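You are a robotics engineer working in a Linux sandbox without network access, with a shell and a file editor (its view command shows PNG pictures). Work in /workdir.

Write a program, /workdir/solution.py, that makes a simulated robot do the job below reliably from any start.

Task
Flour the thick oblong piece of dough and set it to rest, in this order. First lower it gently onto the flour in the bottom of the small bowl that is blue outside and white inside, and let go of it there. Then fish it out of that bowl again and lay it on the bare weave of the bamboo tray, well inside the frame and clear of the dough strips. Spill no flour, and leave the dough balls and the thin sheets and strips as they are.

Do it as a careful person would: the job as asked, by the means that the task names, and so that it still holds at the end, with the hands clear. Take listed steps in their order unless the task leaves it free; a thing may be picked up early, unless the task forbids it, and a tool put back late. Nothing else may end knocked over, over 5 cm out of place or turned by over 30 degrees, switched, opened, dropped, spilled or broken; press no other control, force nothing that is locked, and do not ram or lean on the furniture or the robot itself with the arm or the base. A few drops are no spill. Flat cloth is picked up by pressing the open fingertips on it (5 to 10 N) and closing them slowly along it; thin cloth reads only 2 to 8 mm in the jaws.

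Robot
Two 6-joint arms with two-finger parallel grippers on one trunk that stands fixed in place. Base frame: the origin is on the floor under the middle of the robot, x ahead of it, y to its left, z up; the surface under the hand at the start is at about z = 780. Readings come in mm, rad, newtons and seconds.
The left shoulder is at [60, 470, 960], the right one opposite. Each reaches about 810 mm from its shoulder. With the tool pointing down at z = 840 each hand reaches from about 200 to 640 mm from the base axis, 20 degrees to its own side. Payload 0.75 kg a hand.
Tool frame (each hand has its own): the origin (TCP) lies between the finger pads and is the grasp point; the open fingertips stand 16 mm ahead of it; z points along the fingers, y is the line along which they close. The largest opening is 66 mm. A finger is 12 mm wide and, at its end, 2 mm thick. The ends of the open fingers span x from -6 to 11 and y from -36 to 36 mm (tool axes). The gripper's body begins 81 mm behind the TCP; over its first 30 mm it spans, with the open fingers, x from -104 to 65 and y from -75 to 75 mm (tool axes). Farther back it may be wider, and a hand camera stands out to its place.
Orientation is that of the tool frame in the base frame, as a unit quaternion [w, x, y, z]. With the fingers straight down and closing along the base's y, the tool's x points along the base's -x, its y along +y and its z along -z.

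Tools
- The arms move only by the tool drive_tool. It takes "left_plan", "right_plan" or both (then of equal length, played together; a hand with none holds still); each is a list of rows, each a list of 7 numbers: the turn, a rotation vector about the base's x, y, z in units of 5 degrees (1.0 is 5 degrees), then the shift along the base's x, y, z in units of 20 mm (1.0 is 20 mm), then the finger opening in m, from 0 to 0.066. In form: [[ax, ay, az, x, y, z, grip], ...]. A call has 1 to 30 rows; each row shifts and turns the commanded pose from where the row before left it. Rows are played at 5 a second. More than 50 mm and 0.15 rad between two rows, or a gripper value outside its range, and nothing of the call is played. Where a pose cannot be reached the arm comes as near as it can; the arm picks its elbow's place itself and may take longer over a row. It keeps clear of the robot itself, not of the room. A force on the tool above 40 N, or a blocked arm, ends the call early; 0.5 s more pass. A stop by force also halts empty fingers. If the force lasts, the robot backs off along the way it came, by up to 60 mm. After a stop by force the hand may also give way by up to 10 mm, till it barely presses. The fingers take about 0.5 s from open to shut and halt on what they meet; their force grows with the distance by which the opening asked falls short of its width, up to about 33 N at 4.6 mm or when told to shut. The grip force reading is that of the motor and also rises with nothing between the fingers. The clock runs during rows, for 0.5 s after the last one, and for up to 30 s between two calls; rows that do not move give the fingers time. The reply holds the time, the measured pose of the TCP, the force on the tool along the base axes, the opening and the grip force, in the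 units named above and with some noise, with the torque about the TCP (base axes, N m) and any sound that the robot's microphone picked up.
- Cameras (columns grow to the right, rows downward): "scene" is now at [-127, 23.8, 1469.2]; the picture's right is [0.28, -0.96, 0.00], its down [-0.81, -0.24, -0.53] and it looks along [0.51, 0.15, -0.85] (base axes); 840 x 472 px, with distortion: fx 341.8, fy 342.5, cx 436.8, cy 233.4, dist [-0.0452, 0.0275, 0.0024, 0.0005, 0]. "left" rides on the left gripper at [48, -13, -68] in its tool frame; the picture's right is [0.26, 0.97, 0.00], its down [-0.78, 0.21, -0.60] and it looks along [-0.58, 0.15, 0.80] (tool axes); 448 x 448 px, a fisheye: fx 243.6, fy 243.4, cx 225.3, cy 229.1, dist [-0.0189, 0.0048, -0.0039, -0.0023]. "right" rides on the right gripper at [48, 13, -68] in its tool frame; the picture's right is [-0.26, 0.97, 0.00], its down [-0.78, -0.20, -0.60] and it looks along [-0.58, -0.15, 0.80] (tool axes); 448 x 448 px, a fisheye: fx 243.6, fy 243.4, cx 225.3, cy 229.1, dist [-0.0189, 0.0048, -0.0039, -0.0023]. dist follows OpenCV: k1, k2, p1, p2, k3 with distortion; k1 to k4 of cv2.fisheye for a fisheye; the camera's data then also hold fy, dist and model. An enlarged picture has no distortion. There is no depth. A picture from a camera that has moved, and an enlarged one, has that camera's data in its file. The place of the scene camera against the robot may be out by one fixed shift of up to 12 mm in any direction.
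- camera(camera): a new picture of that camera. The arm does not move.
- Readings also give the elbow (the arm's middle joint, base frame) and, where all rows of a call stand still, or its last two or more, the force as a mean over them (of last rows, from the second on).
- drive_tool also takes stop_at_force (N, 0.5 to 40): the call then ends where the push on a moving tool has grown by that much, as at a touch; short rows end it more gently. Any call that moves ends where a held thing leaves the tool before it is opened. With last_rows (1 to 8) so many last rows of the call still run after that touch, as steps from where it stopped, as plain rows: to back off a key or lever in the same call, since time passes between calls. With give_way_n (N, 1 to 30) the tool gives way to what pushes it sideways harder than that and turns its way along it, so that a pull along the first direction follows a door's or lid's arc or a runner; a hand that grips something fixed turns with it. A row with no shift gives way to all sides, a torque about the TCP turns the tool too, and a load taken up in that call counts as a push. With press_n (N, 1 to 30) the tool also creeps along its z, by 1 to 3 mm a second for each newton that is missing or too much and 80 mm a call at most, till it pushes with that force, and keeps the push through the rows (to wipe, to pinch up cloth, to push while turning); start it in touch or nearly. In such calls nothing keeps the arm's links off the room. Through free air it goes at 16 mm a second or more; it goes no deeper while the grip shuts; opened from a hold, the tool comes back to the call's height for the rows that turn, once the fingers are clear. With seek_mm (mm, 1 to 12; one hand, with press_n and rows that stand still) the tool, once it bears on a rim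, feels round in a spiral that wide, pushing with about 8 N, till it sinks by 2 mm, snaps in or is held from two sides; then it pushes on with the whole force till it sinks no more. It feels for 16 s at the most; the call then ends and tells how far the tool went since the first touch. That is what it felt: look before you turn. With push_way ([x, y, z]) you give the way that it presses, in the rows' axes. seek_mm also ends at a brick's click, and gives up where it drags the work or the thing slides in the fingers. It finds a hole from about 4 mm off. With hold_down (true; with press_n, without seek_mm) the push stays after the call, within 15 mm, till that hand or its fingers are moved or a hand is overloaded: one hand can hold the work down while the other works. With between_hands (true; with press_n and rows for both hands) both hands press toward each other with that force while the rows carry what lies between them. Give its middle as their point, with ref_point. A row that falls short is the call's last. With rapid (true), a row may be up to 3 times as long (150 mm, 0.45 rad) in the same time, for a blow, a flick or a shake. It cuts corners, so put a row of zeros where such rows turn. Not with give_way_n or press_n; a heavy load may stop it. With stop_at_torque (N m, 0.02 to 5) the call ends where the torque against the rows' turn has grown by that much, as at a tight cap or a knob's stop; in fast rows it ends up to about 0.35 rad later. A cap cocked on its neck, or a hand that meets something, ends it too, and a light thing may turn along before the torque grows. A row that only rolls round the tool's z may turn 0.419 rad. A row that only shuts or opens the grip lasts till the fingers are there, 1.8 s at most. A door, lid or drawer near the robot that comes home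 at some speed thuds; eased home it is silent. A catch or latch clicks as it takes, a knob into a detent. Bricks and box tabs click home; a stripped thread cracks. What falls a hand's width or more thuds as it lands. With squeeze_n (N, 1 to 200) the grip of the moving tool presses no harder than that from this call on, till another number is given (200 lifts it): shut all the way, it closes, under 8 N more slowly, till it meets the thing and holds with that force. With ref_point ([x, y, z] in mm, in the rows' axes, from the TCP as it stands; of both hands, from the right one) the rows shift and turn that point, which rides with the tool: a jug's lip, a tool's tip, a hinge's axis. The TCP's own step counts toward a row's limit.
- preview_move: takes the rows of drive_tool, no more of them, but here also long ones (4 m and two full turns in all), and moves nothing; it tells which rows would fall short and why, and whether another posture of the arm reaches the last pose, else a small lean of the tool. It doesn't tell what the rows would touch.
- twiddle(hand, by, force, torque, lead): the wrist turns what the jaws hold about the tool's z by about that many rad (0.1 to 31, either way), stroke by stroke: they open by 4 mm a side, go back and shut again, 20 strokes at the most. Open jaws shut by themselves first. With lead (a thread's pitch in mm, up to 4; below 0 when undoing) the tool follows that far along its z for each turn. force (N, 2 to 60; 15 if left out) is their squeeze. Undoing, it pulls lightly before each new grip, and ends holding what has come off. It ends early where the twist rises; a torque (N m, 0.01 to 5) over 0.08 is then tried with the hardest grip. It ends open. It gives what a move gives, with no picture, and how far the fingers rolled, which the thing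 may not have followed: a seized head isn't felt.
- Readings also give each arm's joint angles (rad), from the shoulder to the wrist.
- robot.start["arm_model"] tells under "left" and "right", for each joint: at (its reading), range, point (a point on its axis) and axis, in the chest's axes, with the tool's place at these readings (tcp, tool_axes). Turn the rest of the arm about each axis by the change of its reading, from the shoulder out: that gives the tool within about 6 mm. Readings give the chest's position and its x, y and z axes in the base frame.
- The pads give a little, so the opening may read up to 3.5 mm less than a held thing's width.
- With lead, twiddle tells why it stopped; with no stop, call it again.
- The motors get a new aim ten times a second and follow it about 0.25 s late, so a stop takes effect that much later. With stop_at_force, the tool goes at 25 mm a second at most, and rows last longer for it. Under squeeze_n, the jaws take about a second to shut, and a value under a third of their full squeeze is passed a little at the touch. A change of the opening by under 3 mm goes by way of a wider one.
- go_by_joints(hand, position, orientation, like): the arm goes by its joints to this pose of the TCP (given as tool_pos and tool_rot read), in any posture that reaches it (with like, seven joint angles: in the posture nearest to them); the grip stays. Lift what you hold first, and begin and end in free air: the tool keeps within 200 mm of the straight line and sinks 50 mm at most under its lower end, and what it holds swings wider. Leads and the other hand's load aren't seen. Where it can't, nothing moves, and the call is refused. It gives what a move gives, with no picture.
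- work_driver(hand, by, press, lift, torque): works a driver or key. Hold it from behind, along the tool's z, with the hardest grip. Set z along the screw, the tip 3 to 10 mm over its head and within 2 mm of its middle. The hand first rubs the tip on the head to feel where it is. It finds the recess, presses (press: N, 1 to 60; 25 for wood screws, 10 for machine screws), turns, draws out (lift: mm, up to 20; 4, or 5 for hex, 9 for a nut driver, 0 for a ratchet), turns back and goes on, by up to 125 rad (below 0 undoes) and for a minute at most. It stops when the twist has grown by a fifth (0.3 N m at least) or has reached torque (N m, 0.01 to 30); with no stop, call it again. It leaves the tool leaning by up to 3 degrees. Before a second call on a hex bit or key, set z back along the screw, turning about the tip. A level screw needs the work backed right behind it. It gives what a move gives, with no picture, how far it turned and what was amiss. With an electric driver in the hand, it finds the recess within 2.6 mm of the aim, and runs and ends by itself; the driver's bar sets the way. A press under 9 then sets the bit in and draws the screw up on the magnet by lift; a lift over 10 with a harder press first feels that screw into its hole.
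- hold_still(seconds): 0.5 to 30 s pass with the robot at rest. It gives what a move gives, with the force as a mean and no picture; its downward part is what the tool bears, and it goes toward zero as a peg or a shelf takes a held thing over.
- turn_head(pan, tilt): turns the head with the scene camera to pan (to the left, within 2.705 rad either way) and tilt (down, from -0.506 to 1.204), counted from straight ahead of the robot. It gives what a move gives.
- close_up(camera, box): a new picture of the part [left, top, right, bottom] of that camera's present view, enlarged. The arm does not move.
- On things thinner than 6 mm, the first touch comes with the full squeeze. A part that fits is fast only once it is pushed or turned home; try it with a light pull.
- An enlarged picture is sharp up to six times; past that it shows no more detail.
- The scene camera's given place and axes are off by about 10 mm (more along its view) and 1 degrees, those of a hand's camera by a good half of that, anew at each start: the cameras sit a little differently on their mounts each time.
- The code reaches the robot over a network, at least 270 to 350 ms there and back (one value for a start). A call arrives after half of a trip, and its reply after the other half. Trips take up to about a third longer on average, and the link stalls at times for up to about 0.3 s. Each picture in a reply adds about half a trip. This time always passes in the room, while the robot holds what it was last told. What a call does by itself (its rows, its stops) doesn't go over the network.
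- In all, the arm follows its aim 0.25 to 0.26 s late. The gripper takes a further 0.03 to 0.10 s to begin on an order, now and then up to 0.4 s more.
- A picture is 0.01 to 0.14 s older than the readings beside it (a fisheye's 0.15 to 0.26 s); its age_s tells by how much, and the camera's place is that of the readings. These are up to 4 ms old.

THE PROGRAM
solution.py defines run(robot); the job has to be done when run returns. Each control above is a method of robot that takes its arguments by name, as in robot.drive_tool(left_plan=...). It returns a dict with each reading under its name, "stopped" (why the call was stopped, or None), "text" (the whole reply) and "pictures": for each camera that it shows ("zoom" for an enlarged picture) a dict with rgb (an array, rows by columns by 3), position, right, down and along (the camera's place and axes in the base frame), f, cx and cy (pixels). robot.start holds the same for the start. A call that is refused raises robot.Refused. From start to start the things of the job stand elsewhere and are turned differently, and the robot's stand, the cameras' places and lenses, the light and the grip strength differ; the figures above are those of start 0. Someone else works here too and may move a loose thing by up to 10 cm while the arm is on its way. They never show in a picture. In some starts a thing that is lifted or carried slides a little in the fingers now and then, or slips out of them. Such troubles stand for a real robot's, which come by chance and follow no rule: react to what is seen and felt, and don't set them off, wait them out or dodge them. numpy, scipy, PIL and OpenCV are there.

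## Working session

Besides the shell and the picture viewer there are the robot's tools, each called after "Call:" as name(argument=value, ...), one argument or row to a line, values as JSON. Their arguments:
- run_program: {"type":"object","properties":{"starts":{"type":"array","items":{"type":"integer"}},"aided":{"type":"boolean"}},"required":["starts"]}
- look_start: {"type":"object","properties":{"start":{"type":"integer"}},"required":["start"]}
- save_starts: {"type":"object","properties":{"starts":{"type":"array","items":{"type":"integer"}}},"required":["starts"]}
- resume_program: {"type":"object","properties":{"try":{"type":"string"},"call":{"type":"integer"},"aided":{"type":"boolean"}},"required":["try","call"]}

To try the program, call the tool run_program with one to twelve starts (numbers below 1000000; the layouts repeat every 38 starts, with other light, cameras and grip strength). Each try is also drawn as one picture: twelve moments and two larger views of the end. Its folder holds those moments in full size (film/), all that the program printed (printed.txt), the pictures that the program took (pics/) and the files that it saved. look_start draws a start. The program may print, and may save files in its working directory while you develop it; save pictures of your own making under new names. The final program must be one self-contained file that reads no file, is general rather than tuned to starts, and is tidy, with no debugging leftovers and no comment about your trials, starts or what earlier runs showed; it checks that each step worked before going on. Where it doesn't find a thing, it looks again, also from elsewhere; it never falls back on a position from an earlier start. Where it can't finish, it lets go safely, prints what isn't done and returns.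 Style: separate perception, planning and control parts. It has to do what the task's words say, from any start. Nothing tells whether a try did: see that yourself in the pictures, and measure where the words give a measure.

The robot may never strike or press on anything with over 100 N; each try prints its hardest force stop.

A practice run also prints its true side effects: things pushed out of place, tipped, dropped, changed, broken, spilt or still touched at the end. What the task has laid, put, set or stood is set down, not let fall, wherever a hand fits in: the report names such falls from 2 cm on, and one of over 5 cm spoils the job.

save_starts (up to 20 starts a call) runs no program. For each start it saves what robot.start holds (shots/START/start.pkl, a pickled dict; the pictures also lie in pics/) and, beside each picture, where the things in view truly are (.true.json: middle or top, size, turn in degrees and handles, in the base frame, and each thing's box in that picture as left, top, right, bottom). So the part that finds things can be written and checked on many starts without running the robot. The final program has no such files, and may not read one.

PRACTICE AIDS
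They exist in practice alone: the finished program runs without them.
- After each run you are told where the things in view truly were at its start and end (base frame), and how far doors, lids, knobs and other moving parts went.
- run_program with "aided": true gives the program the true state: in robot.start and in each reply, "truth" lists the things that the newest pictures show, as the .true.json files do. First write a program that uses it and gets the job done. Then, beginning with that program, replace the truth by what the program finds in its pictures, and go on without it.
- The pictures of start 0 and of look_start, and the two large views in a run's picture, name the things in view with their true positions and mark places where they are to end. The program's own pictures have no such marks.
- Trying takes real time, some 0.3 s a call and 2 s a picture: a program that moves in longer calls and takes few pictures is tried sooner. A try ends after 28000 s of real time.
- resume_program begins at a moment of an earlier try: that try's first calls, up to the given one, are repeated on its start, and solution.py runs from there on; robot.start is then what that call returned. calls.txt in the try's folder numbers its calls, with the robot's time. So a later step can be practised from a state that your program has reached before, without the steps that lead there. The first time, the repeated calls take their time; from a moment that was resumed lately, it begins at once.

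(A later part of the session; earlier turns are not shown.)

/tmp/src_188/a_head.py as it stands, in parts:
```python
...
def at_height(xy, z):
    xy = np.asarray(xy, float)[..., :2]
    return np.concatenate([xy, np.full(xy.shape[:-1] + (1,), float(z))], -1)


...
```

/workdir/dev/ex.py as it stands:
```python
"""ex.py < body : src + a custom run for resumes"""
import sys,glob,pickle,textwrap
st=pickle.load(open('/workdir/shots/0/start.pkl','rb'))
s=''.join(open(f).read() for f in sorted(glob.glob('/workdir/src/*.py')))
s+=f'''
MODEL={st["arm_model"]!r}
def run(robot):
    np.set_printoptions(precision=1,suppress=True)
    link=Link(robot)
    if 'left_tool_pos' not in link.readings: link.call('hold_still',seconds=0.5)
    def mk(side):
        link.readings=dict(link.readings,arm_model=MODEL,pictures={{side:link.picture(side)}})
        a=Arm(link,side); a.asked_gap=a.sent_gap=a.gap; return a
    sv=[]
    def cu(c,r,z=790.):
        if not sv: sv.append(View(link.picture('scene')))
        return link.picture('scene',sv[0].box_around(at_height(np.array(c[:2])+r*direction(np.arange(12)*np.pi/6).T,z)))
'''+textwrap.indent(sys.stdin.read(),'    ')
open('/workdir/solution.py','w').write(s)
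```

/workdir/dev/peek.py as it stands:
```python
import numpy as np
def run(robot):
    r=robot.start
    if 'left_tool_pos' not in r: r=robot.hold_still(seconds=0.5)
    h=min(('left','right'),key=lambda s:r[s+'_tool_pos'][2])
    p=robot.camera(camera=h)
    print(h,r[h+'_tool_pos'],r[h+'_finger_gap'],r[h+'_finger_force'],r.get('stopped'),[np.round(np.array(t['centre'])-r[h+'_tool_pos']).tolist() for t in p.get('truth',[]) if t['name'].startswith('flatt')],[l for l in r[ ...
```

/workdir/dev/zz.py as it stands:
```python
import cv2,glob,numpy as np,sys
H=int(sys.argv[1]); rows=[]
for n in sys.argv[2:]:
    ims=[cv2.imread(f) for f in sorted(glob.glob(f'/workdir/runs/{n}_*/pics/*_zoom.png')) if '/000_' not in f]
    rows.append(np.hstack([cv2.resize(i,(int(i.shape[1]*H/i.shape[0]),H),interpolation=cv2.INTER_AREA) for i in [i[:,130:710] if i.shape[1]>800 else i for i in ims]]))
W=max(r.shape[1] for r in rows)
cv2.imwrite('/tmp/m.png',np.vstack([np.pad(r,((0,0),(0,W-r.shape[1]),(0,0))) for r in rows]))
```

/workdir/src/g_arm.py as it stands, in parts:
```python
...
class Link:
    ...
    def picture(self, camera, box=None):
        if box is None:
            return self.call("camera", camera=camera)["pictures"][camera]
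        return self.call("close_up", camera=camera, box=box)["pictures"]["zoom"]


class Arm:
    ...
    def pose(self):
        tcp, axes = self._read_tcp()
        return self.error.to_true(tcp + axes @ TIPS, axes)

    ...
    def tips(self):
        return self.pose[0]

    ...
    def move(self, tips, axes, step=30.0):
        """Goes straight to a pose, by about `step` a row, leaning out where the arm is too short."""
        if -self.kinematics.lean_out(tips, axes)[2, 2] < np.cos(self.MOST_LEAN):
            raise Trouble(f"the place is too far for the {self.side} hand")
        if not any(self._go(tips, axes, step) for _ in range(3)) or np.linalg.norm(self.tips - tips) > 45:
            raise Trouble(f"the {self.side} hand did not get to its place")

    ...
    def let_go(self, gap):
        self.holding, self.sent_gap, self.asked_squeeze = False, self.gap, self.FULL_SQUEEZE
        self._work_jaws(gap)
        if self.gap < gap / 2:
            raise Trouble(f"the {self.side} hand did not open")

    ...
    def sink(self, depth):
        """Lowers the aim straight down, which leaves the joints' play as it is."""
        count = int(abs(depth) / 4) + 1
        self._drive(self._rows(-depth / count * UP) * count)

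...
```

Call:
resume_program(
  try="203_start1215",
  call=96,
  aided=true,
)

```text
start 1215: the program ran to its end; ended at 230 s after 40 calls; force stops 0; side effects: dough piece is still touched; something was spilt; picture: runs/216_start1215/film.png
truly, at the start (base frame, mm): flattened dough piece middle [477.0, -215.0, 784.0]; cereal bowl middle [394.0, 103.0, 814.0], turned -168.0 degrees; bamboo tray middle [780.0, 422.0, 796.0], turned -90.0 degrees; dough lump middle [666.0, 74.0, 827.0]; floury dough bowl middle [658.0, 58.0, 827.0], turned -90.0 degrees
truly, at the end (base frame, mm): flattened dough piece middle [339.0, 300.0, 903.0]; cereal bowl middle [394.0, 103.0, 814.0], turned -168.0 degrees; bamboo tray middle [780.0, 422.0, 796.0], turned -90.0 degrees; pasta machine crank middle [553.0, -495.0, 871.0], turned to -0.0 degrees (shut 0.0, open 360.0); left wide noodle roller middle [613.0, -600.0, 887.0], turned to 0.0 degrees (shut 0.0, open 360.0); right wide noodle roller middle [612.0, -617.0, 887.0], turned to 0.0 degrees (shut 0.0, open 360.0); left fine noodle roller middle [611.0, -635.0, 887.0], turned to 0.0 degrees (shut 0.0, open 360.0); plain roller middle [616.0, -548.0, 880.0], turned to -0.0 degrees (shut 0.0, open 360.0); right fine noodle roller middle [610.0, -652.0, 887.0], turned to 0.0 degrees (shut 0.0, open 360.0); dough lump middle [666.0, 74.0, 827.0]; floury dough bowl middle [658.0, 58.0, 827.0], turned -90.0 degrees
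truly, parts that move: pasta machine crank turns from 0 (shut) to 360 (open) degrees: -0 at the start, -0 to -0 on the way, -0 at the end; left wide noodle roller turns from 0 (shut) to 360 (open) degrees: 0 at the start, 0 to 0 on the way, 0 at the end; right wide noodle roller turns from 0 (shut) to 360 (open) degrees: 0 at the start, 0 to 0 on the way, 0 at the end; left fine noodle roller turns from 0 (shut) to 360 (open) degrees: 0 at the start, 0 to 0 on the way, 0 at the end; plain roller turns from 0 (shut) to 360 (open) degrees: -0 at the start, -0 to -0 on the way, -0 at the end; right fine noodle roller turns from 0 (shut) to 360 (open) degrees: 0 at the start, 0 to 0 on the way, 0 at the end
held [ -1.8   0.5 857.3] 7.5 [ -6.    0.9 859. ] None | down [ -0.9  -0.2 797.3] 7.4 [ -5.   -0.1 804. ] None | free [  0.7  -4.6 874.8] 38.1 [ -4.   -0.1 800. ] None | out [ -1.2   0.8 874.2] 5.4 [ -3.   -2.1 867. ] None |
```

```bash
cd /workdir; cp /tmp/final_188.py solution.py; python dev/zz.py 220 216
```

```text
(no output)
```

View /tmp/m.png

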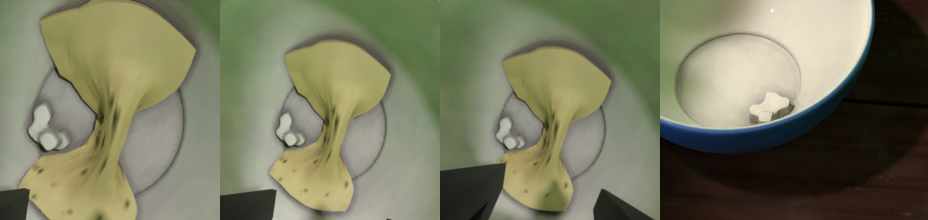

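```bash
cd /workdir; { cat /tmp/c1215; cat <<'E'
a.holding=True; a.asked_gap=a.sent_gap=7.; a.asked_squeeze=a.sent_squeeze=2.
ax=a.pose[1]
def pic(): print(round(a.tips[2]),a.gap,end=' | '); link.picture(a.side,[134,94,314,274])
a.move(at_height(b,833),ax,8); a.move(at_height(b,820),ax,5); pic()
for z in (812,807,803):
    while a.tips[2]>z+1: a.sink(2.5)
    pic()
a.holding=False
for g in (11,20,38): a.let_go(g); pic()
E
} | python dev/ex.py
```

```text
(no output)
```

Call:
resume_program(
  try="203_start1215",
  call=96,
  aided=true,
)

```text
start 1215: the program ran to its end; ended at 202 s after 22 calls; force stops 0; side effects: none; picture: runs/217_start1215/film.png
truly, at the start (base frame, mm): flattened dough piece middle [477.0, -215.0, 784.0]; cereal bowl middle [394.0, 103.0, 814.0], turned -168.0 degrees; bamboo tray middle [780.0, 422.0, 796.0], turned -90.0 degrees; dough lump middle [666.0, 74.0, 827.0]; floury dough bowl middle [658.0, 58.0, 827.0], turned -90.0 degrees
truly, at the end (base frame, mm): flattened dough piece middle [399.0, 98.0, 801.0]; cereal bowl middle [394.0, 103.0, 814.0], turned -168.0 degrees; bamboo tray middle [780.0, 422.0, 796.0], turned -90.0 degrees; floury dough bowl middle [658.0, 58.0, 827.0], turned -90.0 degrees; dough lump middle [666.0, 74.0, 827.0]; pasta machine crank middle [553.0, -495.0, 871.0], turned to -0.0 degrees (shut 0.0, open 360.0); left wide noodle roller middle [613.0, -600.0, 887.0], turned to 0.0 degrees (shut 0.0, open 360.0); right wide noodle roller middle [612.0, -617.0, 887.0], turned to 0.0 degrees (shut 0.0, open 360.0); left fine noodle roller middle [611.0, -635.0, 887.0], turned to 0.0 degrees (shut 0.0, open 360.0); plain roller middle [616.0, -548.0, 880.0], turned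 to -0.0 degrees (shut 0.0, open 360.0); right fine noodle roller middle [610.0, -652.0, 887.0], turned to 0.0 degrees (shut 0.0, open 360.0); purple spatula middle [572.0, -296.0, 784.0], turned -151.0 degrees
truly, parts that move: pasta machine crank turns from 0 (shut) to 360 (open) degrees: -0 at the start, -0 to -0 on the way, -0 at the end; left wide noodle roller turns from 0 (shut) to 360 (open) degrees: 0 at the start, 0 to 0 on the way, 0 at the end; right wide noodle roller turns from 0 (shut) to 360 (open) degrees: 0 at the start, 0 to 0 on the way, 0 at the end; left fine noodle roller turns from 0 (shut) to 360 (open) degrees: 0 at the start, 0 to 0 on the way, 0 at the end; plain roller turns from 0 (shut) to 360 (open) degrees: -0 at the start, -0 to -0 on the way, -0 at the end; right fine noodle roller turns from 0 (shut) to 360 (open) degrees: 0 at the start, 0 to 0 on the way, 0 at the end
819 7.4 | 811 7.5 | 807 7.5 | 803 7.4 | 802 11.0 | 801 19.9 | 800 37.5 |
```

```bash
cd /workdir; cp /tmp/final_188.py solution.py; python dev/zz.py 220 217
```

```text
(no output)
```

View /tmp/m.png

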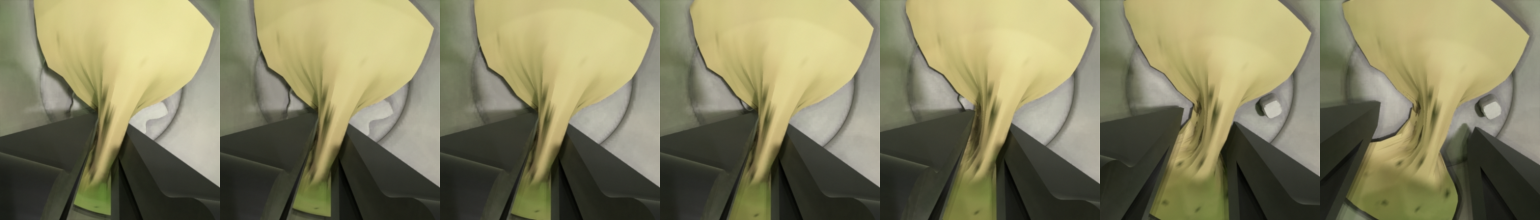

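```bash
cd /workdir; cp dev/peek.py solution.py
```

```text
(no output)
```

Call:
resume_program(
  try="203_start1214",
  call=95,
  aided=true,
)

```text
start 1214: the program ran to its end; ended at 172 s after 1 calls; force stops 0; side effects: none; picture: runs/218_start1214/film.png
truly, at the start (base frame, mm): flattened dough piece middle [427.0, -165.0, 784.0]; cereal bowl middle [339.0, 76.0, 814.0], turned -164.0 degrees; bamboo tray middle [645.0, 496.0, 796.0], turned 88.0 degrees; floury dough bowl middle [608.0, 108.0, 827.0], turned -90.0 degrees; dough lump middle [616.0, 124.0, 827.0]; purple spatula middle [522.0, -246.0, 784.0], turned -151.0 degrees
truly, at the end (base frame, mm): flattened dough piece middle [341.0, 79.0, 840.0]; cereal bowl middle [339.0, 76.0, 814.0], turned -164.0 degrees; bamboo tray middle [645.0, 496.0, 796.0], turned 88.0 degrees; floury dough bowl middle [608.0, 108.0, 827.0], turned -90.0 degrees; dough lump middle [616.0, 124.0, 827.0]; pasta machine crank middle [503.0, -445.0, 871.0], turned to -0.0 degrees (shut 0.0, open 360.0); right wide noodle roller middle [562.0, -567.0, 887.0], turned to 0.0 degrees (shut 0.0, open 360.0); left fine noodle roller middle [561.0, -585.0, 887.0], turned to 0.0 degrees (shut 0.0, open 360.0); left wide noodle roller middle [563.0, -550.0, 887.0], turned to 0.0 degrees (shut 0.0, open 360.0); right fine noodle roller middle [560.0, -602.0, 887.0], turned to 0.0 degrees (shut 0.0, open 360.0); plain roller middle [566.0, -498.0, 880.0], turned to -0.0 degrees (shut 0.0, open 360.0); purple spatula middle [522.0, -246.0, 784.0], turned -151.0 degrees; thickness dial middle [668.0, -486.0, 880.0], turned to 45.0 degrees (shut 0.0, open 270.0)
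truly, parts that move: pasta machine crank turns from 0 (shut) to 360 (open) degrees: -0 at the start, -0 to -0 on the way, -0 at the end; plain roller turns from 0 (shut) to 360 (open) degrees: -0 at the start, -0 to -0 on the way, -0 at the end; thickness dial turns from 0 (shut) to 270 (open) degrees: 45 at the start, 45 to 45 on the way, 45 at the end; right wide noodle roller turns from 0 (shut) to 360 (open) degrees: 0 at the start, 0 to 0 on the way, 0 at the end; left fine noodle roller turns from 0 (shut) to 360 (open) degrees: 0 at the start, 0 to 0 on the way, 0 at the end; left wide noodle roller turns from 0 (shut) to 360 (open) degrees: 0 at the start, 0 to 0 on the way, 0 at the end; right fine noodle roller turns from 0 (shut) to 360 (open) degrees: 0 at the start, 0 to 0 on the way, 0 at the end
left [338.8, 74.9, 857.0] 4.7 1.0 None [[2.0, 4.0, -17.0]] []
```

Call:
resume_program(
  try="203_start1214",
  call=96,
  aided=true,
)

```text
start 1214: the program ran to its end; ended at 174 s after 1 calls; force stops 0; side effects: none; picture: runs/219_start1214/film.png
truly, at the start (base frame, mm): flattened dough piece middle [427.0, -165.0, 784.0]; cereal bowl middle [339.0, 76.0, 814.0], turned -164.0 degrees; bamboo tray middle [645.0, 496.0, 796.0], turned 88.0 degrees; floury dough bowl middle [608.0, 108.0, 827.0], turned -90.0 degrees; dough lump middle [616.0, 124.0, 827.0]; purple spatula middle [522.0, -246.0, 784.0], turned -151.0 degrees
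truly, at the end (base frame, mm): flattened dough piece middle [341.0, 78.0, 803.0]; cereal bowl middle [339.0, 76.0, 814.0], turned -164.0 degrees; bamboo tray middle [645.0, 496.0, 796.0], turned 88.0 degrees; floury dough bowl middle [608.0, 108.0, 827.0], turned -90.0 degrees; dough lump middle [616.0, 124.0, 827.0]; pasta machine crank middle [503.0, -445.0, 871.0], turned to -0.0 degrees (shut 0.0, open 360.0); right wide noodle roller middle [562.0, -567.0, 887.0], turned to 0.0 degrees (shut 0.0, open 360.0); left fine noodle roller middle [561.0, -585.0, 887.0], turned to 0.0 degrees (shut 0.0, open 360.0); left wide noodle roller middle [563.0, -550.0, 887.0], turned to 0.0 degrees (shut 0.0, open 360.0); right fine noodle roller middle [560.0, -602.0, 887.0], turned to 0.0 degrees (shut 0.0, open 360.0); plain roller middle [566.0, -498.0, 880.0], turned to -0.0 degrees (shut 0.0, open 360.0); purple spatula middle [522.0, -246.0, 784.0], turned -151.0 degrees; thickness dial middle [668.0, -486.0, 880.0], turned to 45.0 degrees (shut 0.0, open 270.0)
truly, parts that move: pasta machine crank turns from 0 (shut) to 360 (open) degrees: -0 at the start, -0 to -0 on the way, -0 at the end; right wide noodle roller turns from 0 (shut) to 360 (open) degrees: 0 at the start, 0 to 0 on the way, 0 at the end; left fine noodle roller turns from 0 (shut) to 360 (open) degrees: 0 at the start, 0 to 0 on the way, 0 at the end; left wide noodle roller turns from 0 (shut) to 360 (open) degrees: 0 at the start, 0 to 0 on the way, 0 at the end; right fine noodle roller turns from 0 (shut) to 360 (open) degrees: 0 at the start, 0 to 0 on the way, 0 at the end; plain roller turns from 0 (shut) to 360 (open) degrees: -0 at the start, -0 to -0 on the way, -0 at the end; thickness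 dial turns from 0 (shut) to 270 (open) degrees: 45 at the start, 45 to 45 on the way, 45 at the end
left [339.3, 73.4, 890.4] 4.5 0.1 None [[2.0, 5.0, -87.0]] []
```

```bash
cd /workdir; cp /tmp/final_188.py solution.py
```

```text
(no output)
```

```bash
cd /workdir && cmp solution.py /tmp/final_188.py && echo same && python -m py_compile solution.py && wc -l solution.py && grep -nE "open\(|imwrite|\.save\(|pickle|truth|np\.load" solution.py; grep -niE "start [0-9]|earlier run|trial|debug" solution.py; echo checked
```

```text
same
1403 solution.py
checked
```

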